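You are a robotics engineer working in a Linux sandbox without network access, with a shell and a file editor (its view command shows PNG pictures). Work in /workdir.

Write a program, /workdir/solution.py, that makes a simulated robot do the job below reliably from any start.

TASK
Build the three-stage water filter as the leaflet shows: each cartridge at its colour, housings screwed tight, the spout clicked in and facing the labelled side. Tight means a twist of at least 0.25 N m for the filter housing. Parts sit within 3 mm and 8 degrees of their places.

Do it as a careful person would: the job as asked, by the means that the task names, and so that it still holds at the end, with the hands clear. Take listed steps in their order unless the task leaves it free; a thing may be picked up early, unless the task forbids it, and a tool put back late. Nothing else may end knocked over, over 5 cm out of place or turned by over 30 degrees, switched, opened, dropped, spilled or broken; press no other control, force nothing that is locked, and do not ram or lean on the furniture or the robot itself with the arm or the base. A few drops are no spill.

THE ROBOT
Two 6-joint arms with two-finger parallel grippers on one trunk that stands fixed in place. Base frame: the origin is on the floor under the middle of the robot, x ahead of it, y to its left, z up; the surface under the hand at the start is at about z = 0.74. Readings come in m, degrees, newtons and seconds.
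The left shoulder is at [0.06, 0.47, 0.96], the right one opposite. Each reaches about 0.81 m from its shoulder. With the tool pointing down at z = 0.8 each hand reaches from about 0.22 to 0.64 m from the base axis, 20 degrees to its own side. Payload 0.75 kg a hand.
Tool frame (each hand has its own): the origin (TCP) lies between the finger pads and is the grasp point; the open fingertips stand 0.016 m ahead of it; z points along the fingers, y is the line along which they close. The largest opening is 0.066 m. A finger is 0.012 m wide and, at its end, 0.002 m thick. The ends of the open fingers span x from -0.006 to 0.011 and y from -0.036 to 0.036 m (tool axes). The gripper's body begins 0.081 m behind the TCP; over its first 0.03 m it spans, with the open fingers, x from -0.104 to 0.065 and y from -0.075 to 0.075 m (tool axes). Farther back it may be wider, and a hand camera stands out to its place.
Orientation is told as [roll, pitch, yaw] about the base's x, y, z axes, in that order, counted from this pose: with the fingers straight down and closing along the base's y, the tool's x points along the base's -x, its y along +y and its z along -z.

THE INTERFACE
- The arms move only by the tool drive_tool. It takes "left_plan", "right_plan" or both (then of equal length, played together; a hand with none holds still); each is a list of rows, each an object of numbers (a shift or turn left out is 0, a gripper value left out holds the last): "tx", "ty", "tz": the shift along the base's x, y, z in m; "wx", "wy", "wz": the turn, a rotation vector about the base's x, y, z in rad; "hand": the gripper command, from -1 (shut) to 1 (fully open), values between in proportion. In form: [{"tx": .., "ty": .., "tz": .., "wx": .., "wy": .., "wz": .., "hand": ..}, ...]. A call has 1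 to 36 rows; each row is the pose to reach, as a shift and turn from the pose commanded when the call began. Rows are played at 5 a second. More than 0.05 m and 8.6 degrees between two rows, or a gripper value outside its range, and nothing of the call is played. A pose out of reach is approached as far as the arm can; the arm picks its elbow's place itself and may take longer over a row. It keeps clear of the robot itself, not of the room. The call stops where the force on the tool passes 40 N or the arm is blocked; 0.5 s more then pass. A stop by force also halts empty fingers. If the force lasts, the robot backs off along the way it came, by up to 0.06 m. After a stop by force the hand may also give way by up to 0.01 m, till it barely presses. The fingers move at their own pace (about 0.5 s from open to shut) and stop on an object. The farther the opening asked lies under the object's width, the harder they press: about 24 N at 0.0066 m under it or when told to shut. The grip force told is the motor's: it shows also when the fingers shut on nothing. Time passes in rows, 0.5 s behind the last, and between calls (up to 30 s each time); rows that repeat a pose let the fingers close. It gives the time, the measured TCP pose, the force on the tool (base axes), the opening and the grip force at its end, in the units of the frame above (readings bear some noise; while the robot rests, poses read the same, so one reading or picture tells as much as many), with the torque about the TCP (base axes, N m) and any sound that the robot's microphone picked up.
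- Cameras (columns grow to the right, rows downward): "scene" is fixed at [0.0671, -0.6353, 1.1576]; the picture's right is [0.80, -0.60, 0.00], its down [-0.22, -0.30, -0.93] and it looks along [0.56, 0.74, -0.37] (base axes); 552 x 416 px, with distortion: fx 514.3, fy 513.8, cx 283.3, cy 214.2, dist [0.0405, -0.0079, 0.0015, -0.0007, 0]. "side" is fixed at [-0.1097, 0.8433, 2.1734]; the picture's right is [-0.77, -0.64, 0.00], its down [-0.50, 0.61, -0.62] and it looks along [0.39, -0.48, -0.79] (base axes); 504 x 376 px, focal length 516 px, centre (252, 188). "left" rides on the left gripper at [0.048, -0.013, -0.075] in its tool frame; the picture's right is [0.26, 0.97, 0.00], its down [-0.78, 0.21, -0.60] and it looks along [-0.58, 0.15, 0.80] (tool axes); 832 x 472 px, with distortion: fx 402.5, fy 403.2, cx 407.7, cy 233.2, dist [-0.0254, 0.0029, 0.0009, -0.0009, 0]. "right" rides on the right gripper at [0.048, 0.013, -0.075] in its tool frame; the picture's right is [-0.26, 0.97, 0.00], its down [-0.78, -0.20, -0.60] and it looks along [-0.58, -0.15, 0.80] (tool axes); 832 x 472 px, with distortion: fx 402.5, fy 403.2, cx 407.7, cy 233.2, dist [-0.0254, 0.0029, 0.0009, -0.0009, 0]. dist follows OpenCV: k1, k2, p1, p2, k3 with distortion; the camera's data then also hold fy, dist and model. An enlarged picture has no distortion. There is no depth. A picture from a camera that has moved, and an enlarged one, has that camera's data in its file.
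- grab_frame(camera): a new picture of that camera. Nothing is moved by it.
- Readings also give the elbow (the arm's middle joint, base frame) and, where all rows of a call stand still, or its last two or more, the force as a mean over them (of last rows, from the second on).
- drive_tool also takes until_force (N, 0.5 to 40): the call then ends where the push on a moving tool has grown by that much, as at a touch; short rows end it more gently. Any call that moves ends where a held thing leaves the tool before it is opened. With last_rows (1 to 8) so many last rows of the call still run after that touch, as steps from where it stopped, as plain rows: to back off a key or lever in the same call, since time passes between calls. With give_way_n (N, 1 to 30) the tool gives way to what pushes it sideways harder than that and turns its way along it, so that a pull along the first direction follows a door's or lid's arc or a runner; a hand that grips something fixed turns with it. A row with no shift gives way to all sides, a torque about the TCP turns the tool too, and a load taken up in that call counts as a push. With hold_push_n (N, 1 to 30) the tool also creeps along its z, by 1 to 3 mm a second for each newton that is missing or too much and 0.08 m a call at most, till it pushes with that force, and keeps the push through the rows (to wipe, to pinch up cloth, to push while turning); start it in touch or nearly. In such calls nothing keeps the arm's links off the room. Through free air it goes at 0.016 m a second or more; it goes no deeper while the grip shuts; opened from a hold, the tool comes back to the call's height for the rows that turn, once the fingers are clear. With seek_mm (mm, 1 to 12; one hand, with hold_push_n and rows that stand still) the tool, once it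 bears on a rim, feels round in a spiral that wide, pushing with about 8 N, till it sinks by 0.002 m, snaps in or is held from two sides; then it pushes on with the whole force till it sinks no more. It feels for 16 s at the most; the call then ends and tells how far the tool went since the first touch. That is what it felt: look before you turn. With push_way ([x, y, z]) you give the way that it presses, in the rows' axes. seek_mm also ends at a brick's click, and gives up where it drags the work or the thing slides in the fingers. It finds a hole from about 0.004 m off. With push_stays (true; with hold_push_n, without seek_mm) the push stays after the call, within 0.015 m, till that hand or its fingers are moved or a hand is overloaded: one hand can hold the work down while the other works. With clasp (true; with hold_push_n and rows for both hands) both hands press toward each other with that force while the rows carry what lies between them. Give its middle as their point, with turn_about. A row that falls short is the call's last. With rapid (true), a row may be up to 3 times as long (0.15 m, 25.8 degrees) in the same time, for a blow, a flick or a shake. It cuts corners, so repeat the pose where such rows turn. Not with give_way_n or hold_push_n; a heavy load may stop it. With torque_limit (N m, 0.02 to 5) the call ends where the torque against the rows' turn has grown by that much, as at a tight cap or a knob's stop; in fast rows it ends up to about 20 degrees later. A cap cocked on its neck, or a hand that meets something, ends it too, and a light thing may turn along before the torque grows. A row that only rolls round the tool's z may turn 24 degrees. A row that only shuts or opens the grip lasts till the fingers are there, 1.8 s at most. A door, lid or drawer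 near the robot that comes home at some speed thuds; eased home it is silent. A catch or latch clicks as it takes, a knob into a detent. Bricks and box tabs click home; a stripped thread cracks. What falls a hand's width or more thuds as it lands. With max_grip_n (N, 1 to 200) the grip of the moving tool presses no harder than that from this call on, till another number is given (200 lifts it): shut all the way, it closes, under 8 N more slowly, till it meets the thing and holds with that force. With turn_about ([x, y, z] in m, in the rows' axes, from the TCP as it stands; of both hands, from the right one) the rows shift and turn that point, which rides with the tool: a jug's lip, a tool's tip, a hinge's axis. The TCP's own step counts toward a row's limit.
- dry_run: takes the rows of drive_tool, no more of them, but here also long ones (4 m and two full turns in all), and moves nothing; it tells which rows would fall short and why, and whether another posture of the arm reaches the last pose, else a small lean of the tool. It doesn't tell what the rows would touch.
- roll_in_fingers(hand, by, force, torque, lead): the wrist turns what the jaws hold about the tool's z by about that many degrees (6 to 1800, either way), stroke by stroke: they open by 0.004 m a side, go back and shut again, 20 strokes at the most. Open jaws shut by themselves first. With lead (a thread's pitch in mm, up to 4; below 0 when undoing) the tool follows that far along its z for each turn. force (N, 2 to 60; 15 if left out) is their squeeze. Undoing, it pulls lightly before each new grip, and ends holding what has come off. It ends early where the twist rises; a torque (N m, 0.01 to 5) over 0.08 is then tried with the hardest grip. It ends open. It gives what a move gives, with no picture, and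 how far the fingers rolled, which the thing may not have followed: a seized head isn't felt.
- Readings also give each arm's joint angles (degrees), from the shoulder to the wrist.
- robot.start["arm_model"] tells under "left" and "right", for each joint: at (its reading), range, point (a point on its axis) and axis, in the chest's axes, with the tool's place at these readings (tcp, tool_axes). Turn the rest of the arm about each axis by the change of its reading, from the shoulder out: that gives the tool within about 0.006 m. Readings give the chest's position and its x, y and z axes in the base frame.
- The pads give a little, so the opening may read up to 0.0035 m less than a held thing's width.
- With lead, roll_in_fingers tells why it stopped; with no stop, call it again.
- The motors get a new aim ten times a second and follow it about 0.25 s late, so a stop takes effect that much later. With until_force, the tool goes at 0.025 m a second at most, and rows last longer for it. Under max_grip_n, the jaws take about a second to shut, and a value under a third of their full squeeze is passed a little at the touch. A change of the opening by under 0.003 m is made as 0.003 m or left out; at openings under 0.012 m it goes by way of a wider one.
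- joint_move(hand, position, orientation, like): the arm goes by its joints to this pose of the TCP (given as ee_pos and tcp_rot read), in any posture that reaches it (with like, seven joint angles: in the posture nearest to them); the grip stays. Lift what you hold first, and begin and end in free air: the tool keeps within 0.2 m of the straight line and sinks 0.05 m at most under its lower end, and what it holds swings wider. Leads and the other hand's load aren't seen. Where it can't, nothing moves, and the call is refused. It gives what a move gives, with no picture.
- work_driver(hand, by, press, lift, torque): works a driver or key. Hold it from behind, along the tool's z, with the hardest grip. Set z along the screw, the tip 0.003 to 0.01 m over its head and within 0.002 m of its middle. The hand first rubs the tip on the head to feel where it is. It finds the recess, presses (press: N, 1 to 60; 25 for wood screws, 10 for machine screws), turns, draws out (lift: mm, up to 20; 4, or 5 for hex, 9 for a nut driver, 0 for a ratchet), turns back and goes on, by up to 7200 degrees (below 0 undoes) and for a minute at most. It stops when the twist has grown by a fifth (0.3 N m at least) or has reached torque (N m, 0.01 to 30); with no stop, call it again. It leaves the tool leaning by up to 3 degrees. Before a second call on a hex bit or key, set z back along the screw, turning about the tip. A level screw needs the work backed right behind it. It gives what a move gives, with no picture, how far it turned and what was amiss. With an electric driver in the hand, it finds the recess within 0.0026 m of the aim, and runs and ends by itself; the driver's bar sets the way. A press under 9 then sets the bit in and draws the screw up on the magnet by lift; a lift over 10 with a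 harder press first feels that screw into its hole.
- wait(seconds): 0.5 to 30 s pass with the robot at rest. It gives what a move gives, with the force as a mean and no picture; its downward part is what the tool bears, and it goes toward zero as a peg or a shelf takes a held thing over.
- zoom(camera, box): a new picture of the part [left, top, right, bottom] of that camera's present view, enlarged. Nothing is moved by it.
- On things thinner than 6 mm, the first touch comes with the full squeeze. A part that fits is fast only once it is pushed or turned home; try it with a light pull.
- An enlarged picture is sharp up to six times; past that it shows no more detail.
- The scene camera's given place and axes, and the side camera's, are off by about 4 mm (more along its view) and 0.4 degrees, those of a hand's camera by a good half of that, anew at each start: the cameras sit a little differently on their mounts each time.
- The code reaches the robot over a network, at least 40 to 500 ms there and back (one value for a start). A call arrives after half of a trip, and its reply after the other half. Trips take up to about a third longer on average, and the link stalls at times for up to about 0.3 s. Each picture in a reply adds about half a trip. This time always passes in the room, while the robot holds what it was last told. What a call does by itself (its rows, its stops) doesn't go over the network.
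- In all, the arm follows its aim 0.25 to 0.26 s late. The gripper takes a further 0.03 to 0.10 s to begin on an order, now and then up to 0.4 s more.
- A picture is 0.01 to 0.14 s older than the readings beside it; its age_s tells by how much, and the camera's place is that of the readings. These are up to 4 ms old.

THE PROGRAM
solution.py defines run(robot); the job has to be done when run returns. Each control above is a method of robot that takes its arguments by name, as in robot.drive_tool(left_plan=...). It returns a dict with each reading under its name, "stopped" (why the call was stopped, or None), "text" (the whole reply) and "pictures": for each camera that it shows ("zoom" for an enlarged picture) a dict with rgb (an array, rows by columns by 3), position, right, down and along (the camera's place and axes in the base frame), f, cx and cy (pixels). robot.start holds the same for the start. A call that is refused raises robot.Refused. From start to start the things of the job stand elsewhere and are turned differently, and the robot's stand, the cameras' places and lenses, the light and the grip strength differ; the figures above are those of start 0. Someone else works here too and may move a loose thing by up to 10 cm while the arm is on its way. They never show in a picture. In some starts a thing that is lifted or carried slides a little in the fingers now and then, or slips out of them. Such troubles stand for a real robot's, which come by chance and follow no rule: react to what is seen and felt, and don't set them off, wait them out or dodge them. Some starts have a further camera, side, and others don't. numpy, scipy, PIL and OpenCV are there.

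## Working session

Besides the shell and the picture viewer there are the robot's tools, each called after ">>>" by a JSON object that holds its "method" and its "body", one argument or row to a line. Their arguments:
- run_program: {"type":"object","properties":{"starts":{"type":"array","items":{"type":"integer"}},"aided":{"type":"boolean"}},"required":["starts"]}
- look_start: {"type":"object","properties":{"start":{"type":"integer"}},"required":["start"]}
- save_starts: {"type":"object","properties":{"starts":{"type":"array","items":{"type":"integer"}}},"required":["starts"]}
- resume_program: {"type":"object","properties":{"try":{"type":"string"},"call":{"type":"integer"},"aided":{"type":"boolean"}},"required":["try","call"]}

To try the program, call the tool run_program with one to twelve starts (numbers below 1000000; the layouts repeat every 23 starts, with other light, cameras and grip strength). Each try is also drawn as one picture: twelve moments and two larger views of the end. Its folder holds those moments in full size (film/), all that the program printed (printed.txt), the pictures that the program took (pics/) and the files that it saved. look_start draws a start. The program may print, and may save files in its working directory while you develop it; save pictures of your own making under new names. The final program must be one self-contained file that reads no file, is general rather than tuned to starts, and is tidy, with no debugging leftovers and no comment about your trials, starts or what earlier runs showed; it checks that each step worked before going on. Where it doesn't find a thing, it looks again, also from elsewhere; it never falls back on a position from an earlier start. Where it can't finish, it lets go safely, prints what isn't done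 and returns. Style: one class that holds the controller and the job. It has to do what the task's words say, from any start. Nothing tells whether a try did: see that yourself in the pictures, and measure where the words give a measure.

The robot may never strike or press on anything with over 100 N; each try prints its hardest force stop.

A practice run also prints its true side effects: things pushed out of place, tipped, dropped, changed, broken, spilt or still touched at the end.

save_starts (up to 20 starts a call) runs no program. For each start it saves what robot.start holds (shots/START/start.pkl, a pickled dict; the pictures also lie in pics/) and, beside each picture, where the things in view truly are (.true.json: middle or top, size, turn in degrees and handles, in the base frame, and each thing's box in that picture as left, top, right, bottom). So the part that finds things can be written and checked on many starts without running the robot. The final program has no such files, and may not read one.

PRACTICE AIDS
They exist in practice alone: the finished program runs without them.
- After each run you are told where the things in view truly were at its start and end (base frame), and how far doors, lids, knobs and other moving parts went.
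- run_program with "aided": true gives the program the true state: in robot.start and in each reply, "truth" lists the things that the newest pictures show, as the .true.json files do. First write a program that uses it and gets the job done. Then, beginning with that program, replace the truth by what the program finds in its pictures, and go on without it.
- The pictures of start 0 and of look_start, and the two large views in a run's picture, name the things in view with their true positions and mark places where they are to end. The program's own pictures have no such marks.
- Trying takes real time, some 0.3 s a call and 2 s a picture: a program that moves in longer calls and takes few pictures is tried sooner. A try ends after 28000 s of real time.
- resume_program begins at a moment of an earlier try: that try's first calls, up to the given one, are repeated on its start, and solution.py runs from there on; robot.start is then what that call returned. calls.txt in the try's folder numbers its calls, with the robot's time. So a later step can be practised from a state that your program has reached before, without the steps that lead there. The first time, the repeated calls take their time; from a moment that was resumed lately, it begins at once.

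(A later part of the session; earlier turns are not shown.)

```bash
cd /workdir && cat src/50_outline.py src/55_slide.py src/60_motion.py
```

```text
# Finding things by their outlines and colours.

def free_of_fingers(view, tool, opening):
    free = np.ones(view.rgb.shape[:2], np.uint8)
    for side in (-1, 1):
        corners = [[[x, side * (opening / 2 + y), z] for x in (low, high) for y in (0, thickness)]
                   for z, low, high, thickness in FINGER]
        pixels = project(view, apply(tool, np.array(corners))).astype(np.int32)
        for k in range(len(FINGER) - 1):
            cv2.fillConvexPoly(free, cv2.convexHull(pixels[k:k + 2].reshape(-1, 2)), 0)
    return cv2.erode(free, np.ones((7, 7)), borderValue=0)


def shown(view, points, camera=None):
    return sample(view.free, project(view, points, camera)) > 0.5


def hidden(solids, points, eye):
    along = points[:, None] + unit(eye - points)[:, None] * np.geomspace(4 * MM, 0.16, 24)[:, None]
    return (distance_to(solids, along, 0) < -0.7 * MM).any(1)


def ramp(value, low, high):
    return np.clip((value - low) / (high - low), 0, 1)


def log_light(view):
    return np.log(cv2.GaussianBlur(view.rgb.astype(np.float32), (0, 0), 0.9) + 15)


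def features(view):
    """Maps of how well each colour shows, and of the distance to the nearest edge of each of eight directions."""
    if not hasattr(view, "colours"):
        light = log_light(view)
        red, green, blue = np.moveaxis(light, -1, 0)
        warmth = red - blue
        maps = [ramp(red - 2 * green + blue, 0.12, 0.3) * ramp(warmth, 0.1, 0.3),
                ramp(warmth, 0.65, 0.95) * ramp(green - blue, 0.2, 0.35), ramp(warmth, -0.22, -0.45),
                ramp(red, 4.8, 4.3) * ramp(warmth, -0.5, -0.3), ramp(abs(warmth - 0.1), 0.45, 0.3) * ramp(green, 4.2, 4.6),
                ramp(abs(warmth), 0.3, 0.18), ramp(warmth, 0.15, 0.3)]
        view.colours = (np.array(maps) * 255).astype(np.uint8)
        dx, dy = cv2.Sobel(light, -1, 1, 0) / 8, cv2.Sobel(light, -1, 0, 1) / 8
        slope = np.sqrt(((dx + 1j * dy) ** 2).mean(-1))
        edges = cv2.Canny(*((part * 1000).astype(np.int16) for part in (slope.real, slope.imag)), 14, 28, L2gradient=True)
        gaps = [cv2.distanceTransform((~((edges > 0) & (np.cos(2 * np.angle(slope) - k * np.pi / 4) > 0.75))).astype(np.uint8),
                                      cv2.DIST_L2, 3) for k in range(8)]
        view.gaps = np.minimum(gaps, 255).round().astype(np.uint8)
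    return view.colours, view.gaps


def outline(edges, T, view):
    """The edges' points, their pixels, their normals in the picture, and whether they face the camera."""
    middles, along, below, above, radius = np.split(edges, [3, 6, 9, 12], 1)
    to_eye = apply(inverse(T), view.camera[:3, 3])[..., None, :] - middles
    aside = np.cross(along, to_eye)
    sine = np.minimum(radius / (norm(aside)[..., None] + 1e-9), 1)
    aside = unit(aside)
    points = middles + radius * (np.sqrt(1 - sine ** 2) * aside + sine * np.cross(aside, along))
    camera = inverse(T) @ view.camera
    pixels = project(view, points, camera)
    normals = unit(project(view, points + 0.1 * MM * along, camera) - pixels) @ [[0, -1], [1, 0]]
    return apply(T, points), pixels, normals, (dot(below, to_eye) >= 0) | (dot(above, to_eye) >= 0)


def cells(view, pixels):
    columns, rows = np.moveaxis(np.round(pixels).clip(0, np.array(view.free.shape[::-1]) - 1).astype(int), -1, 0)
    return rows, columns


def colour_match(kind, poses, views):
    """The share of the kind's colours that the views show at each pose."""
    found, count = 0, 0.3 * len(kind.colours)
    for view in views:
        rows, columns = cells(view, project(view, kind.colours[:, :3], inverse(poses) @ view.camera))
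        free = view.free[rows, columns]
        found = found + (features(view)[0][kind.colours[:, 3].astype(int), rows, columns] * free).sum(-1) / 255
        count = count + free.sum(-1)
    return found / count


def edge_match(edges, poses, views, tolerance, screens=None):
    """The share of the edges that the views show at each pose."""
    found, count = 0, 0.15 * len(edges)
    for view in views:
        points, pixels, normals, usable = outline(edges, poses, view)
        rows, columns = cells(view, pixels)
        usable &= view.free[rows, columns] > 0
        if screens:
            usable &= ~hidden(screens, points, view.camera[:3, 3])
        gaps = features(view)[1][np.round(bearing(normals) * 8 / np.pi).astype(int) % 8, rows, columns]
        allowed = 1 + tolerance * view.focus[0] / norm(points - view.camera[:3, 3])
        found, count = found + (usable * np.exp(-(gaps / allowed) ** 2)).sum(-1), count + usable.sum(-1)
    return found / count


def likely_poses(kind, rest, views, middle, reach, random):
    """Poses at which a thing resting that way near the middle best explains the views, the best first."""
    count = int((reach / kind.grain) ** 2 * (3 if kind.round and tilt(rest) == 0 else 25)) + 1000
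    spots = np.sqrt(random.random((count, 1))) * reach * rot(Z, random.uniform(0, 7, count))[:, :, X] + middle * [1, 1, 0]
    guesses = np.c_[spots[:, :2], random.uniform(-np.pi, np.pi, count), np.full(count, kind.lift / 2)]
    for fineness in (1, 0.8, 0.6, 0.45, 0.33, 0.25):
        poses = moved(flat_pose(guesses[:, :3]), guesses[:, 3:].clip(0, kind.lift) * UP) @ rest
        colour = np.concatenate([colour_match(kind, part, views) for part in np.array_split(poses, len(poses) // 4000 + 1)])
        kept = np.argsort(-colour)[:max(len(poses) // 6, 2500)]
        edges = kind.edges[::len(kind.edges) // int(25 / fineness) + 1]
        score = (0.2 + colour[kept]) * np.concatenate([edge_match(edges, poses[part], views, kind.grain * fineness)
                                                       for part in np.array_split(kept, len(kept) // 2000 + 1)])
        kept = kept[np.argsort(-score)]
        firsts = np.unique(np.round(guesses[kept, :2] / (1.5 * kind.grain)), axis=0, return_index=True)[1]
        kept = kept[np.sort(firsts)[:int(100 * fineness)]]
        jitter = random.normal(size=(24, len(kept), 4)) * fineness * [kind.grain / 2, kind.grain / 2, 0.15, 3 * MM]
        guesses = np.vstack([guesses[kept], *(guesses[kept] + jitter)])
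    return poses[kept]


def refine(edges, T, views, screens, spread, reach=4 * MM):
    """Draws the outline onto the strongest edges within reach. The spread tells how far each of the pose's three shifts
    and three turns may be off."""
    start, ruler = T, np.linspace(-1, 1, 49)
    lights = [log_light(view) for view in views]
    clear = [~hidden(screens, outline(edges, T, view)[0], view.camera[:3, 3]) for view in views]
    for window in np.geomspace(reach, 0.8 * MM, 6):
        slopes, misses = [], []
        for view, light, usable in zip(views, lights, clear):
            points, pixels, normals, facing = outline(edges, T, view)
            scale = view.focus[0] / norm(points - view.camera[:3, 3])
            span = 2 + window * scale
            profile = sample(light, pixels[:, None] + np.outer(span, ruler)[..., None] * normals[:, None])
            strength = ndimage.gaussian_filter1d(norm(np.gradient(profile, ruler, axis=1)), 1.2) / span[:, None]
            peaks = strength * (strength == ndimage.maximum_filter1d(strength, 5)) * (1 - ruler ** 2)
            usable = usable & facing & shown(view, points)
            weight = usable * np.sqrt(ramp(peaks.max(1), 0.01, 0.05)) / (0.4 + 0.25 * MM * scale)
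            J = linearised(lambda x: dot(project(view, apply(moved(T, x) @ inverse(T), points)), normals), np.zeros(6))[1]
            slopes.append(J * weight[:, None])
            misses.append(ruler[peaks.argmax(1)] * span * weight)
        J, miss, drift = np.vstack(slopes), np.concatenate(misses), gap(T, start)
        step, trust = drift, np.ones(len(miss))
        for _ in range(5):
            step = damped_step(J * trust[:, None], (miss + J @ drift) * trust, 2 / np.asarray(spread))
            trust = 1 / np.hypot(1, (miss - J @ (step - drift)) * MM / window)
        T = moved(start, step)
    return T


# Sliding the base by a neck.

SLIDE_WAYS, SLIDE_LENGTHS = circle(18), np.arange(1, 11) * 0.01
PIVOT = 0.11


def overreach(places):
    """By how much a base at those places is too far: each neck has to be under one upright hand and within the reach
    of both leaning ones, and the socket under the right hand."""
    spots = apply(flat_pose(places), xyz(np.r_[NECKS, SOCKET], 0, 0))[..., :2]
    left, right = (norm(spots - shoulder(hand)[:2]) for hand in SIDE)
    return np.concatenate([np.minimum(left, right)[..., :3] - 0.555, np.maximum(left, right)[..., :3] - 0.675,
                           right[..., 3:] - 0.57], -1).max(-1)


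def slide_results(places, chart):
    """Where the base ends and how bad that is, by length, neck and way. The chart holds the room all over the table."""
    spread = (1,) * (np.ndim(places) - 1)
    necks, ways = NECKS.reshape(3, 1, *spread, 1), SLIDE_WAYS[:, :2].reshape(-1, *spread, 2)
    path = [np.broadcast_to(places, (3, len(ways), *np.shape(places)))]
    doable = []
    for step in np.diff(SLIDE_LENGTHS, prepend=0):
        lever = necks * rot(Z, path[-1][..., 2])[..., :2, X]
        neck = path[-1][..., :2] + lever + step * ways
        across = ways @ [[0, -1], [1, 0]]
        yaw = path[-1][..., 2] + step * dot(lever, across) / (PIVOT ** 2 + dot(lever, lever))
        path.append(np.concatenate([neck - necks * rot(Z, yaw)[..., :2, X], yaw[..., None]], -1))
        share = 1 / np.hypot(1, dot(lever, across) / PIVOT)
        doable.append(np.any([(norm(out + lean * across) < 0.61) & (abs(dot(out, across)) * share < 0.42)
                              for out in (neck - shoulder(hand)[:2] for hand in SIDE) for lean in (-0.14, 0, 0.14)], 0))
    discs = np.vstack([xyz(np.arange(-100, 101, 25), 0, 50), xyz([-150, -150, 150, 150], [-50, 50, -50, 50], 0)]) * MM
    cells = np.round((apply(flat_pose(path), discs) + [0, 1, 0]) / 0.004).astype(int).clip(0)
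    room = (chart[cells[..., X].clip(0, len(chart) - 1), cells[..., Y]] - discs[:, 2]).min(-1)
    barred = np.cumsum((room[1:] < np.minimum(room[0] - 3 * MM, 0.018)) | ~np.array(doable), 0) > 0
    cost = np.maximum(overreach(path[1:]), -0.02) + 0.4 * np.maximum(0.04 - room[1:], 0)
    return np.array(path[1:]), np.where(barred, np.inf, cost)


class FilterBuilder:
    """The controller and the job. A step that goes wrong raises RuntimeError, and its part is tried afresh."""

    def __init__(self, robot):
        self.robot, self.random = robot, np.random.default_rng(0)
        self.room, self.things, self.base = ROOM + UNSEEN, [], None
        self.sightings, self.base_places, self.drag = [], [], 16.0
        self.arms = {hand: Record(hand=hand, errors=np.zeros(17), camera_offsets=[], opening=WIDE, held=None, visited=[])
                     for hand in SIDE}
        self.read(robot.start)
        for arm in self.arms.values():
            arm.first_view = self.develop(arm, robot.start["pictures"][arm.hand])

    # Moving the arms

    def read(self, reply):
        self.reply = reply
        weight = np.array([8.0] * 3 + [1.0] * 3)
        for hand, arm in self.arms.items():
            q = np.delete(reply[hand + "_joint angles"], 2) * JOINT_SIGNS[hand] * DEG
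            axes = Rotation.from_euler("xyz", reply[hand + "_tcp_rot"], degrees=True).as_matrix() @ DOWN
            arm.read_pose = pose(axes, reply[hand + "_ee_pos"])
            arm.q = q + damped_step(jacobian(hand, q) * weight[:, None], gap(arm.read_pose, forward(hand, q)) * weight, 1)
            arm.width, arm.force = reply[hand + "_width"], np.array(reply[hand + "_contact_force"])
        return reply

    def tool(self, arm, q=None):
        return true_tool(arm.hand, arm.q if q is None else q, arm.errors)

    def posture(self, arm, T):
        return joints_for(arm.hand, inverse(mount(arm.hand, arm.errors)) @ T) - arm.errors[:6]

    def lead(self, arm, q, way, push=np.zeros(3)):
        """The command at which the soft joints, moving that way, come to rest at q while the tool pushes so hard."""
        give = COMPLIANCE * joint_loads(arm.hand, q, -push)
        return q - give + way * (FRICTION + LOAD_FRICTION * abs(give))

    def anchor(self, arm):
        """Sets the commanded pose outright, where it isn't known."""
        arm.goal, arm.way = np.clip(arm.q, *JOINT_RANGE), np.zeros(6)
        arm.command = self.lead(arm, arm.goal, 0)
        T = forward(arm.hand, arm.command)
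        angles = Rotation.from_matrix(T[:3, :3] @ DOWN).as_euler("xyz", degrees=True)
        like = np.insert(arm.command * JOINT_SIGNS[arm.hand] / DEG, 2, 0)
        self.read(self.robot.joint_move(hand=arm.hand, position=T[:3, 3].tolist(), orientation=angles.tolist(),
                                        like=like.tolist()))

    def play(self, arm, commands, **options):
        for first in range(0, len(commands), 36):
            part = np.array(commands[first:first + 36])
            steps = gap(forward(arm.hand, part), forward(arm.hand, arm.command))
            rows = [dict(zip(("tx", "ty", "tz", "wx", "wy", "wz"), step), hand=2 * arm.opening / WIDE - 1)
                    for step in steps.tolist()]
            stop = self.read(self.robot.drive_tool(**{arm.hand + "_plan": rows}, **options))["stopped"]
            arm.command = part[-1]
            if stop:
                self.anchor(arm)
                raise RuntimeError(stop)

    def follow(self, arm, path, speed, push=np.zeros(3), **options):
        """Takes the arm through the postures, easing in and out."""
        path = filled([arm.goal, *path])
        if joint_margin(path).min() < -2 * DEG:
            raise RuntimeError("a move would leave the arm's reach")
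        ways = [arm.way]
        for step in np.diff(path, axis=0):
            ways.append(np.clip(ways[-1] + step / (0.15 * DEG), -1, 1))
        commands = filled([arm.command, *self.lead(arm, path[1:], np.array(ways[1:]), push)])
        poses = forward(arm.hand, commands)
        steps = gap(poses[1:], poses[:-1])
        time = np.r_[0, np.cumsum(np.maximum(norm(steps[:, :3]) / 0.044, norm(steps[:, 3:]) / (8 * DEG)) + 1e-9)]
        pace = np.convolve(np.ones(int(time[-1] / speed) + 1), np.ones(3 if time[-1] > 0.4 else 1))
        moments = np.cumsum(np.r_[pace, 0]) / pace.sum() * time[-1]
        arm.goal, arm.way = path[-1], ways[-1]
        self.play(arm, np.transpose([np.interp(moments, time, joint) for joint in commands.T]), **options)

    def line(self, arm, start, end):
        step = gap(end, start)
        count = int(max(norm(step[:3]) / 0.01, norm(step[3:]) / (4 * DEG))) + 2
        return self.posture(arm, moved(start, np.linspace(0, 1, count)[1:, None] * step))

    def glide(self, arm, T, speed=0.4, **options):
        self.follow(arm, self.line(arm, self.tool(arm, arm.goal), T), speed, **options)

    def shift(self, arm, step, speed=0.4, **options):
        self.glide(arm, moved(self.tool(arm, arm.goal), step), speed, **options)

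    def settle(self, arm, T, tip=np.zeros(3), tolerance=0.8 * MM):
        """Nudges the arm, mainly at the wrist, which sticks least, till a point on the tool is where T would have it."""
        freedom, weight = np.array([0.1, 0.4, 0.1, 1, 1, 1]), np.array([1, 1, 0.6, 0.02, 0.02, 0.02])
        for attempt in range(10):
            now = self.tool(arm)
            miss = np.r_[apply(T, tip) - apply(now, tip), gap(T, now)[3:]] * weight
            if norm(miss[:3]) < tolerance:
                break
            J = jacobian(arm.hand, arm.q, tip) * weight[:, None] * freedom
            self.follow(arm, [arm.goal + 0.7 * freedom * damped_step(J, miss, 0.004)], 0.4)
        return attempt, miss[:3]

    def grip(self, arm, opening, force=200):
        arm.opening = opening
        self.play(arm, [arm.command] * 2, max_grip_n=force)

    # Keeping clear

    def obstacles(self, arm, ignore=()):
        other = self.arms[OTHER[arm.hand]]
        T, joints, _ = chain(other.hand, other.q)
        solids = self.room + placed(GRIPPER, T) + [rod(a / MM, b / MM, 45) for a, b in zip(joints[1:3], joints[2:4])]
        for thing in self.things:
            if not any(thing is spared for spared in (arm.held, *ignore)):
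                solids += placed(thing.kind.solids, thing.pose)
        return solids

    def clearance(self, arm, postures, opening=None, ignore=(), laden=True, tips=True):
        T, joints, _ = chain(arm.hand, postures + arm.errors[:6])
        balls = np.vstack([PALM, finger_balls(arm.width if opening is None else opening)])
        if not tips:
            balls[:, 3] -= np.clip(balls[:, Z] + 4 * MM, 0, 9 * MM)
        if arm.held and laden:
            balls = np.vstack([balls, np.insert(apply(arm.grasp, skin(arm.held.kind.solids)), 3, 0, 1)])
        forearm = np.linspace(joints[..., 2, :], joints[..., 3, :], 8, axis=-2)
        points = apply(mount(arm.hand, arm.errors), np.concatenate([apply(T, balls[:, :3]), forearm], -2))
        return (distance_to(self.obstacles(arm, ignore), points) - np.r_[balls[:, 3], [0.04] * 8]).min(-1)

    def route(self, arm, goal):
        """A way to the posture, raised as far as it needs to be to stay clear; None if there is none."""
        best, least = None, np.inf
        for attempt in range(40):
            ends = np.array([arm.goal, goal])
            rise = self.random.uniform(0.2, 1, (2, 1)) * attempt * DEG
            vias = ends + rise * np.array([[0, -1, 0, 0, np.cos(q[3]), 0] for q in ends])
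            path = filled([arm.goal, *np.clip(vias, *JOINT_RANGE), goal])
            room = self.clearance(arm, path)
            gone = np.r_[0, np.cumsum(norm(np.diff(forward(arm.hand, path)[:, :3, 3], axis=0)))]
            wanted = np.minimum(room[0] + 0.1 * gone, room[-1] + 0.1 * (gone[-1] - gone)) - 1 * MM
            lack = (np.minimum(wanted, 0.022) - room).max()
            if lack <= 0:
                return path
            if lack < least and room.min() > min(room[0] - 1 * MM, room[-1] - 1 * MM, 8 * MM):
                best, least = path, lack
        return best

    def travel(self, arm, T):
        path = self.route(arm, self.posture(arm, T))
        if path is None:
            raise RuntimeError("there is no clear way for the arm")
        self.follow(arm, path, 0.7 if arm.held else 1)

    def park(self, arm):
        rest = pose(tool_axes(0, 0), [0.3, 0.48 * SIDE[arm.hand], 1.02])
        if norm(gap(rest, self.tool(arm))[:3]) > 0.03:
            self.travel(arm, rest)
```

```bash
cd /workdir && cat src/70_looking.py src/80_base.py; cat dev/devc.py dev/off.py; cat solution.py
```

```text
    # Looking

    def develop(self, arm, picture):
        axes = Rotation.from_matrix(np.transpose([picture["right"], picture["down"], picture["along"]])).as_matrix()
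        arm.camera_offsets.append(picture["position"] - apply(arm.read_pose, CAMERA_MOUNT[arm.hand][:3, 3]))
        told = pose(axes, picture["position"] - np.median(arm.camera_offsets, 0))
        arm.q = joints_for(arm.hand, told @ inverse(CAMERA_MOUNT[arm.hand]))
        K = np.array([[picture["f"], 0, picture["cx"]], [0, picture.get("fy", picture["f"]), picture["cy"]], [0, 0, 1]])
        rgb = np.ascontiguousarray(picture["rgb"], np.uint8)
        if "dist" in picture:
            maps = cv2.initUndistortRectifyMap(K, np.array(picture["dist"], float), None, K, rgb.shape[1::-1], cv2.CV_32FC1)
            rgb = cv2.remap(rgb, *maps, cv2.INTER_CUBIC, borderMode=cv2.BORDER_REPLICATE)
        view = Record(arm=arm, q=arm.q, camera=true_camera(arm.hand, arm.q, arm.errors), rgb=rgb,
                      focus=K.diagonal()[:2], centre=K[:2, 2])
        view.free = free_of_fingers(view, self.tool(arm), arm.width)
        return view

    def look(self, arm, points=None):
        """A new view, enlarged to the points if there are any."""
        if points is not None:
            size = np.array(arm.first_view.free.shape[::-1])
            pixels = project(arm.first_view, points, true_camera(arm.hand, arm.q, arm.errors)).clip(0, size)
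            half = size * np.clip(((np.ptp(pixels, axis=0) + 50) / size).max(), 0.25, 1) / 2
            if half[0] < 0.42 * size[0]:
                middle = np.clip((pixels.min(0) + pixels.max(0)) / 2, half, size - half)
                box = np.r_[middle - half, middle + half].astype(int).tolist()
                return self.develop(arm, self.robot.zoom(camera=arm.hand, box=box)["pictures"]["zoom"])
        return self.develop(arm, self.robot.grab_frame(camera=arm.hand)["pictures"][arm.hand])

    def take_vantage(self, arm, points, weights=1, distances=(0.16, 0.3), ignore=()):
        """Moves the camera to where it sees most of the points, in a posture unlike the last ones."""
        count, draw = 2000, self.random.uniform
        targets = points[self.random.integers(len(points), size=count)]
        axes = tool_axes(bearing(targets - shoulder(arm.hand)) + draw(-0.8, 0.8, count), draw(-10, 50, count) * DEG,
                         draw(-np.pi, np.pi, count)) @ CAMERA_MOUNT[arm.hand][:3, :3]
        sight = unit(axes @ [0, -0.15, 1])
        cameras = pose(axes, targets - sight * draw(*distances, (count, 1)))
        postures = self.posture(arm, cameras @ inverse(CAMERA_MOUNT[arm.hand]))
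        usable = np.nonzero((joint_margin(postures) > 4 * DEG) & (sight[:, Z] < -0.6))[0][:200]
        usable = usable[self.clearance(arm, postures[usable]) > 0.025]
        obstacles = self.obstacles(arm, ignore)[len(self.room):]
        scores = []
        for camera, q in zip(cameras[usable], postures[usable]):
            seen = shown(arm.first_view, points, camera) & (norm(points - camera[:3, 3]) < 1.3 * distances[1])
            novelty = min([1] + [norm((q - earlier) * [2, 2, 2, 1, 1, 0.5]) for earlier in arm.visited[-8:]])
            scores.append(np.mean(seen * weights) * (1 + novelty))
        best = np.argsort(scores)[:-25:-1]
        clear = [1.01 - hidden(obstacles, points, camera[:3, 3]).mean() for camera in cameras[usable[best]]]
        for k in usable[best[np.argsort(-np.take(scores, best) * clear)[:5]]]:
            path = self.route(arm, postures[k])
            if path is not None:
                arm.visited.append(postures[k])
                return self.follow(arm, path, 1)
        raise RuntimeError("the camera can't be brought to look there")

    def survey(self, arm, middle, reach, count):
        """Views that together cover the table around a place."""
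        grid = xyz(*np.mgrid[0.22:0.76:0.03, -0.6:0.61:0.03], TABLE + 0.04).reshape(-1, 3)
        grid = grid[norm(grid[:, :2] - middle[:2]) < reach]
        weights, views = 1.2 - norm(grid[:, :2] - middle[:2]) / reach, []
        for _ in range(count):
            self.take_vantage(arm, grid, weights, (0.26, 0.4))
            views.append(self.look(arm))
            weights[shown(views[-1], grid)] *= 0.35
        return views

    def calibrate(self):
        """Fits both arms' errors, and the places where the base has stood, to all sightings of the base."""
        x = np.r_[self.arms["left"].errors, self.arms["right"].errors, np.ravel(self.base_places)]
        prior = np.r_[ERROR_SPREAD ** -2, ERROR_SPREAD ** -2, np.zeros(len(x) - 34)]
        for _ in range(3):
            information, slope = np.diag(prior + 1e-3), prior * x
            for s in self.sightings:
                used = np.r_[np.arange(17) + 17 * (s.hand == "right"), 34 + 3 * s.place + np.arange(3)]
                miss, J = linearised(lambda v: gap(inverse(flat_pose(v[:, 17:])) @ true_camera(s.hand, s.q, v[:, :17]),
                                                   s.camera) @ s.weight.T, x[used])
                s.trust = 1 / (1 + miss @ miss / 40)
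                information[np.ix_(used, used)] += s.trust * J.T @ J
                slope[used] += s.trust * J.T @ miss
            x = x - np.linalg.solve(information, slope)
        self.arms["left"].errors, self.arms["right"].errors = x[:17], x[17:34]
        self.base_places = list(x[34:].reshape(-1, 3))
        self.base.pose = flat_pose(self.base_places[-1])

    def note_base(self, view):
        """Adds the view to the calibration if it shows the base's holes."""
        sighting = sight_base(view)
        if not sighting:
            return False
        seen = true_camera(view.arm.hand, view.q, view.arm.errors) @ inverse(sighting.camera)
        if not self.base:
            self.base = self.add(BASE, seen)
        if self.base.unsettled:
            self.base_places.append(flat_place(seen))
            self.base.unsettled = False
        sighting.hand, sighting.q, sighting.place = view.arm.hand, view.q, len(self.base_places) - 1
        self.sightings.append(sighting)
        self.calibrate()
        return True

    def study_base(self, arm, count):
        for _ in range(3 * count):
            points = apply(self.base.pose, np.vstack([HOLES[::2], xyz(NECKS, LABELS, DECK), [SOCKET, 0, NECK_TOP]]))
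            self.take_vantage(arm, points, distances=(0.18, 0.34), ignore=[self.base])
            count -= self.note_base(self.look(arm, None if self.base.unsettled else points))
            if not count:
                return
        raise RuntimeError("the base isn't seen well enough")

    def add(self, kind, T):
        self.things.append(Record(kind=kind, pose=T, fitted=False, unsettled=True))
        return self.things[-1]

    def explore(self):
        """Looks the table over from a safe height and calibrates both arms."""
        views = []
        for arm in self.arms.values():
            self.anchor(arm)
            self.park(arm)
        for arm in self.arms.values():
            views += self.survey(arm, xyz(0.52, 0.31 * SIDE[arm.hand], TABLE), 0.26, 4)
            for _ in range(12):
                views += self.survey(arm, xyz(0.5, 0, TABLE), 0.25, 1)
                if self.note_base(views[-1]) or self.base:
                    break
            else:
                raise RuntimeError("the base isn't to be seen")
            self.study_base(arm, 7)
            self.park(arm)
        for view in views:
            view.camera = true_camera(view.arm.hand, view.q, view.arm.errors)
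        return views

    # Bringing the base within reach

    def ease(self, arm, tools, back, opening, ignore):
        """How well the arm can come to each tool pose from that far back: 1 is comfortably, 0 only just."""
        postures = self.posture(arm, moved(tools, np.multiply.outer([0, 0.5, 1], back + 0 * tools[:, :3, 3])))
        ease = np.minimum(joint_margin(postures).min(0) / (7 * DEG), 1)
        inside = ease > 0
        room = self.clearance(arm, postures[:, inside], opening, ignore, laden=False, tips=False).min(0)
        ease[inside] = np.minimum(ease[inside], room / (8 * MM))
        return ease

    def slides(self):
        """Slides of one neck that the base has room for, in the order of how well a few more would then place it."""
        others = ROOM[1:] + [solid for thing in self.things if thing is not self.base
                             for solid in placed(thing.kind.solids, thing.pose)]
        chart = distance_to(others, xyz(*np.mgrid[0:1:0.004, -1:1:0.004, TABLE + 0.012:TABLE + 0.03:0.016]), 0.1).min(-1)
        places, costs = slide_results(flat_place(self.base.pose), chart)
        moves = np.argwhere(np.isfinite(costs) & (np.arange(len(SLIDE_LENGTHS)) % 2 == 1)[:, None, None])
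        places, costs = places[tuple(moves.T)], costs[tuple(moves.T)]
        merits = costs
        for extra in (0.004, 0.008, 0.012):
            further, later = (a.reshape(-1, *a.shape[3:]) for a in slide_results(places, chart))
            places, merits = further[later.argmin(0), range(len(moves))], np.minimum(merits, later.min(0) + extra)
        for length, neck, way in moves[np.argsort(merits + 0.05 * costs)]:
            yield neck, SLIDE_WAYS[way], SLIDE_LENGTHS[length]

    def plan_slide(self):
        """The jaws hold a neck firmly only along the line on which they close."""
        for neck, way, length in self.slides():
            skew, lean, roll = (a.ravel() * DEG for a in np.meshgrid([-22, -11, 0, 11, 22], range(-50, 51, 10), [0, 180]))
            tools = pose(tool_axes(bearing(way) + np.pi / 2 + skew, lean, roll),
                         apply(self.base.pose, xyz(NECKS[neck], 0, DECK + 9 * MM + 4 * MM * abs(lean)))) @ pose(place=-FINGERTIP)
            pull = way * length
            options = []
            for arm in self.arms.values():
                ease = np.minimum(self.ease(arm, tools, 0.05 * UP, WIDE, ()),
                                  self.ease(arm, moved(tools, pull), 0.05 * UP, WIDE, [self.base]))
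                waist_lever = abs(np.cross(tools[0, :3, 3] - shoulder(arm.hand), way)[Z])
                merit = np.where(ease > 0.2, ease - abs(skew) - 0.3 * abs(lean) - 5 * waist_lever, -np.inf)
                options.append((merit.max(), arm, tools[merit.argmax()], pull))
            merit, *plan = max(options, key=lambda option: option[0])
            if merit > -np.inf:
                return plan
        raise RuntimeError("the base can't be slid within reach")

    def slide_base(self):
        arm, T, pull = self.plan_slide()
        self.park(self.arms[OTHER[arm.hand]])
        self.travel(arm, moved(T, 0.05 * UP))
        self.glide(arm, T, 0.3)
        self.settle(arm, T, FINGERTIP, 1.5 * MM)
        self.grip(arm, 0)
        self.base.unsettled = True
        if abs(arm.width - 46 * MM) > 5 * MM:
            raise RuntimeError("the fingers missed the base's neck")
        offset = np.cross(T[:3, 3] - self.base.pose[:3, 3], unit(pull))[Z]
        share = unit(pull) / np.hypot(1, offset / PIVOT)
        try:
            self.shift(arm, pull, 0.14, push=self.drag * share)
            self.drag = min(range(12, 28), key=lambda force: norm(self.lead(arm, arm.q, arm.way, force * share) - arm.command))
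            self.anchor(arm)
        except RuntimeError:
            self.drag = min(self.drag + 5, 28)
        self.base.pose = moved(self.base.pose, gap(self.tool(arm), T)[:3] * [1, 1, 0])
        self.grip(arm, WIDE)
        self.shift(arm, 0.05 * UP)
        self.study_base(arm, 2)
from prog import *
import prog, pickle, time, traceback
np.set_printoptions(precision=2,suppress=True,linewidth=200)
KINDS={'white':CARTRIDGES[0],'black':CARTRIDGES[1],'orange':CARTRIDGES[2],'sealing':RING,'filter housing':HOUSING,'filter spout':SPOUT,'tray':TRAY,'filter base':BASE}
def known(t): return any((n in t['name'] if n=='tray' else t['name'].startswith(n)) for n in KINDS)
def true_thing(t):
    kind=[k for n,k in KINDS.items() if (n in t['name'] if n=='tray' else t['name'].startswith(n))][-1]; c=np.array(t['centre']); yaw=t['yaw']*DEG
    if kind is TRAY: T=flat_pose([c[0],c[1],yaw+np.pi/2])
    elif kind is BASE: T=flat_pose([c[0],c[1],yaw])
    elif kind is SPOUT: T=pose(rot(Z,yaw-np.pi/2),c)@pose(place=[-.028,0,-.0745])
    elif t['tilt']>45: T=pose(rot(Z,yaw)@rot(Y,np.pi/2),c)@pose(place=-UP*kind.height/2)
    else: T=pose(place=c-UP*kind.height/2)
    return kind,T
class Log:
    def __init__(s,robot): s.r=robot; s.start=robot.start; s.Refused=robot.Refused; s.log=[]; s.n=0; s.last=robot.start
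    def __getattr__(s,name):
        def f(**kw):
            s.n+=1; r=s.last=getattr(s.r,name)(**kw)
            s.log.append(dict(n=s.n,call=name,kw=kw,r={k:v for k,v in r.items() if k!='pictures'},cpu=time.process_time())); return r
        return f
class Dev(FilterBuilder):
    def __init__(s,robot):
        s.meta=[]; s.tag='start'; super().__init__(Log(robot))
    def develop(s,arm,picture):
        v=super().develop(arm,picture); v.n=s.robot.n
        s.meta.append(dict(n=s.robot.n,hand=arm.hand,q=v.q,errors=arm.errors.copy(),width=arm.width,tag=s.tag,truth=s.robot.last.get('truth'),zoom='dist' not in picture,
                           things=[(t.kind.name,t.pose.copy()) for t in s.things],held=arm.held and (arm.held.kind.name,arm.grasp.copy())))
        return v
    def truth(s,name='',cam='side'):
        return [t for t in s.robot.grab_frame(camera=cam)['truth'] if name in t['name']]
    def all_truth(s):
        d={}
        for r in [s.robot.start]+[e['r'] for e in s.robot.log]:
            for t in filter(known,r.get('truth') or []): d[t['name'],tuple(np.round(np.array(t['centre'])/.02))]=t
        return list(d.values())
    def say(s,a,tag=''):
        r=s.reply; T=s.tool(a); h=a.hand
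        extra=[f'{k}: {v}' for k,v in r.items() if not k.startswith(('left_','right_','chest')) and k not in('t','text','truth','pictures') and 'allow a turn' not in k and v]
        print(tag,h[0],s.robot.n,r['t'],T[:3,3]*1000,'z',T[:3,2],'w %.1f'%(a.width*1000),r[h+'_finger_force'],'F',r[h+'_contact_force'],r[h+'_ft_torque'],'lag',(a.q-a.command)/DEG,*extra)
    def save(s):
        pickle.dump(dict(log=s.robot.log,meta=s.meta,errors={h:a.errors for h,a in s.arms.items()},places=s.base_places),open('log.pkl','wb')); print('cpu %.0f calls %d t %.0f'%(time.process_time(),s.robot.n,s.reply['t']))
    def dump(s,name):
        pickle.dump({k:v for k,v in s.__dict__.items() if k not in('robot','meta')},open(f'/workdir/tmp/{name}.pkl','wb')); print('DUMP',name,s.robot.n)
import sys; sys.path[:0]=['/workdir/dev','/workdir/tools']
from devc import *
import glob, json
from mont import mont
def loadpic(f):
    p=json.load(open(f[:-4]+'.json')); p={k:(np.array(v,float) if isinstance(v,list) else v) for k,v in p.items()}; p['rgb']=cv2.imread(f)[:,:,::-1].copy(); return p
class Run:
    def __init__(s,name):
        s.name=name; s.dir='/workdir/runs/'+name; s.__dict__.update(pickle.load(open(s.dir+'/log.pkl','rb')))
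        F=sorted((f for f in glob.glob(s.dir+'/pics/*.png') if '/000_' not in f),key=lambda f:int(f.split('/')[-1].split('_')[0]))
        N=[e['n'] for e in s.log if e['call'] in('grab_frame','zoom')]; s.files=dict(zip(N,F[len(F)-len(N):])); s.m={m['n']:m for m in s.meta if m['n']}
    def view(s,n,final=False):
        m=s.m[n]; p=loadpic(s.files[n]); err=s.errors[m['hand']] if final else m['errors']
        K=np.array([[p["f"],0,p["cx"]],[0,p.get("fy",p["f"]),p["cy"]],[0,0,1]]); rgb=p['rgb']
        if 'dist' in p: rgb=cv2.remap(rgb,*cv2.initUndistortRectifyMap(K,p['dist'],None,K,rgb.shape[1::-1],cv2.CV_32FC1),cv2.INTER_CUBIC,borderMode=cv2.BORDER_REPLICATE)
        v=Record(n=n,arm=Record(hand=m['hand'],errors=err),q=m['q'],camera=true_camera(m['hand'],m['q'],err),tool=true_tool(m['hand'],m['q'],err),rgb=rgb,focus=K.diagonal()[:2],centre=K[:2,2],m=m)
        v.free=free_of_fingers(v,v.tool,m['width']); return v
    def survey(s): return [s.view(n,True) for n,m in s.m.items() if m['tag']=='explore' and not m['zoom']]
    def things(s):
        d={}
        for m in s.meta:
            if m['tag'] in('start','explore'):
                for t in m['truth'] or []:
                    if known(t): d[t['name'],tuple(np.round(np.array(t['centre'])/.02))]=t
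        return [Record(kind=k,pose=T) for k,T in map(true_thing,d.values())]
def patch(v,centre,size,pts=(),out=260,label='',cols=None):
    u=project(v,np.array([centre]))[0]; r=size/2*v.focus[0]/apply(inverse(v.camera),centre)[2]; k=out/(2*r)
    M=np.array([[k,0,out/2-k*u[0]],[0,k,out/2-k*u[1]]]); im=cv2.warpAffine(np.ascontiguousarray(v.rgb[...,::-1]),M,(out,out),flags=cv2.INTER_CUBIC)
    for i,p in enumerate(np.reshape(pts,(-1,2))): cv2.circle(im,tuple(np.round(M@[*p,1]).astype(int).clip(-9999,9999).tolist()),1,(0,255,0) if cols is None else cols[i],-1)
    cv2.putText(im,label,(2,12),0,.4,(0,0,0),3); cv2.putText(im,label,(2,12),0,.4,(0,255,255),1); return im
def sheet(ims,cols,out='/workdir/tmp/a.png'):
    ims=list(ims); ims+=[ims[0]*0]*(-len(ims)%cols); cv2.imwrite(out,np.vstack([np.hstack(ims[i:i+cols]) for i in range(0,len(ims),cols)]))
def oldviews(run,only=None):
    import kin
    out={}
    for p in kin.runpics('/workdir/runs/'+run):
        h=p['cam']; k=int(p['file'].split('/')[-1][:3])
        if h not in SIDE or (only and k not in only): continue
        R=Run.__new__(Run); n=p['e']['note'][h]; R.m={k:dict(hand=h,q=n['q'],errors=n['err'],width=n['width'])}; R.files={k:p['file']}; out[k]=R.view(k)
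    np.set_printoptions(precision=2); return out
def overlay(v,kind,T,centre,size,out=400,label='',screens=(),edges=None):
    pts,px,nr,ok=outline(kind.edges if edges is None else edges,T,v); ok&=shown(v,pts)&~hidden(placed(kind.solids,T)+list(screens),pts,v.camera[:3,3])
    return patch(v,apply(T,centre),size,px[ok],out,label)
import sys; sys.path.insert(0,'/workdir/dev')
from devc import *
def run(robot):
    c=Dev(robot)
    try:
        c.tag='explore'; views=c.explore(); print('survey',[v.n for v in views]); 
        print(c.robot.n,c.reply['t'],'base',flat_place(c.base.pose)*[1000,1000,1/DEG],c.truth('base')[0]['centre'])
        for t in c.all_truth():
            if 'leaflet' in t['name']: pass
            elif 'base' not in t['name']: c.add(*true_thing(t))
        print(len(c.things)); c.room=ROOM; c.tag='drag'
        for k in range(8):
            if overreach(flat_place(c.base.pose))<0: break
            arm,T,pull=c.plan_slide(); n=apply(inverse(c.base.pose)@T,FINGERTIP); p0=apply(c.base.pose,n)
            c.slide_base()
            print(arm.hand,'neck %.0f lean %.0f pull'%(n[0]*1000,180-tilt(T)/DEG),pull[:2]*1000,'got',(apply(c.base.pose,n)-p0)[:2]*1000,'drag',c.drag,flat_place(c.base.pose)*[1000,1000,1/DEG],'over %.0f'%(1000*overreach(flat_place(c.base.pose))))
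        c.tag='recal'
        for arm in c.arms.values():
            c.park(c.arms[OTHER[arm.hand]]); c.study_base(arm,4)
        c.park(arm)
        print(sorted(int(s.trust*100) for s in c.sightings)[:5],flat_place(c.base.pose@pose(place=[.004,0,0]))*[1000,1000,1/DEG])
        for a in c.arms.values(): print(a.errors/ERROR_SPREAD)
        c.dump('cal%.0f'%(1e4*robot.start['left_ee_pos'][0]))
    except Exception: traceback.print_exc(file=sys.stdout)
    finally: c.save()
```

```bash
cd /workdir; ls runs tmp; cat tmp/find2.py; cat tools/truth.py tools/calls.py tools/mont.py
```

```text
runs:
002_start0
003_start0
004_start2
005_start2
006_start14
006_start4
006_start8
007_start14
008_start14
009_start14
010_start14
011_start14
012_start14
013_start14
014_start14
015_start14
016_start14
017_start0
017_start12
017_start4
018_start0
018_start12
018_start4
019_start0
019_start4
019_start7
019_start9

tmp:
a.png
a14.pkl
b.png
b14.pkl
basefit.py
baseviews.pkl
c1.py
c14.pkl
c2.py
c3.py
c4.py
c5.py
cal.pkl
cal2693.pkl
cal3620.pkl
cal3854.pkl
cal4297.pkl
col.py
d14.pkl
drag.py
f1.py
f14.pkl
find.py
find2.py
found.pkl
g.py
g2.py
leaf.py
lin.pkl
t1.py
top.py
import sys; sys.path.insert(0,'/workdir/dev')
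from off import *
np.set_printoptions(precision=1)
found={}
for name in sys.argv[1:]:
    R=Run(name); th=R.things(); V=R.survey(); rng=np.random.default_rng(0); out=[]
    for t in sorted(th,key=lambda t:t.kind.name):
        kind=t.kind
        if kind is TRAY: continue
        views=[v for v in V if v.arm.hand==('left' if t.pose[1,3]>0 else 'right')]; mid=lambda T:apply(T,UP*kind.height/2)
        T=likely_poses(kind,kind.rests[int(tilt(t.pose)>1)],views,mid(t.pose),.02,rng)[0]
        scr=[s for o in th if o.kind is not TRAY and o is not t for s in placed(o.kind.solids,o.pose)]
        T=refine(kind.edges,T,views,scr+placed(kind.solids,T),[.01,.01,.01,.05,.05,.2]); found.setdefault(name,[]).append((kind.name,T))
        out.append('%s%s'%(kind.name[:4],(mid(T)-mid(t.pose))*1000))
    print(name,' '.join(out))
pickle.dump(found,open('/workdir/tmp/found.pkl','wb'))
import json,glob,pickle
def truth(s):
    d={}
    for f in glob.glob(f'/workdir/shots/{s}/pics/*.true.json'):
        for t in json.load(open(f))['things']:
            d[(t['name'],tuple(t['centre']))]=t
    return sorted(d.values(),key=lambda t:t['name'])
if __name__=='__main__':
  for s in range(20):
    st=pickle.load(open(f'/workdir/shots/{s}/start.pkl','rb'))
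    print(s, list(st['pictures']), st['pictures']['scene']['position'])
    print('   '+'; '.join(f"{t['name'].replace('filter ','').replace('cartridge','c').replace('sealing ','')} {t['centre'][0]:.2f},{t['centre'][1]:.2f}"+(f" y{t['yaw']:.0f}" if t['tilt']>5 or t['name'].split()[-1] in('base','tray','spout') else '')+(f" T{t['tilt']}" if t['tilt']>5 else '') for t in truth(s)))
import sys,pickle,numpy as np
np.set_printoptions(precision=1,suppress=True,linewidth=220)
L=pickle.load(open(f'/workdir/runs/{sys.argv[1]}/log.pkl','rb'))['log']; a,b=int(sys.argv[2]),int(sys.argv[3])
for e in L:
    if a<=e['n']<=b:
        r,kw=e['r'],e['kw']; h='left' if 'left' in (kw.get('hand'),kw.get('camera')) or 'left_plan' in kw else 'right'
        if 't' not in r: print(e['n'],e['call'],kw); continue
        p=kw.get(h+'_plan',[]); ex={k:v for k,v in r.items() if not k.startswith(('left_','right_','chest')) and k not in('t','text','truth') and 'allow a turn' not in k and v}
        print(e['n'],e['call'][:5],h[0],len(p),np.array([p[-1][k]*1000 for k in('tx','ty','tz')]) if p else '',{k:v for k,v in kw.items() if 'plan' not in k} if p else '',r['t'],np.array(r[h+'_ee_pos'])*1000,'w',round(r[h+'_width']*1000,1),r[h+'_finger_force'],'F',r[h+'_contact_force'],r[h+'_ft_torque'],np.delete(r[h+'_joint angles'],2),ex or '')
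import sys, cv2, numpy as np
def mont(files, out, cols=2, w=None, label=True):
    ims=[cv2.imread(f) if isinstance(f,str) else f for f in files]
    if w: ims=[cv2.resize(i,(w,int(i.shape[0]*w/i.shape[1])),interpolation=cv2.INTER_AREA if w<i.shape[1] else cv2.INTER_CUBIC) for i in ims]
    H=max(i.shape[0] for i in ims); W=max(i.shape[1] for i in ims)
    rows=(len(ims)+cols-1)//cols
    M=np.zeros((rows*H,cols*W,3),np.uint8)
    for k,i in enumerate(ims):
        r,c=divmod(k,cols); M[r*H:r*H+i.shape[0],c*W:c*W+i.shape[1]]=i
        if label and isinstance(files[k],str):
            p=files[k].split('/')
            t=(p[-3]+'/' if len(p)>2 else '')+p[-1][:-4]
            cv2.putText(M,t,(c*W+3,r*H+14),0,0.45,(0,0,0),3);cv2.putText(M,t,(c*W+3,r*H+14),0,0.45,(0,255,255),1)
    cv2.imwrite(out,M)
if __name__=='__main__':
    mont(sys.argv[4:],sys.argv[1],int(sys.argv[2]),int(sys.argv[3]) or None)
```

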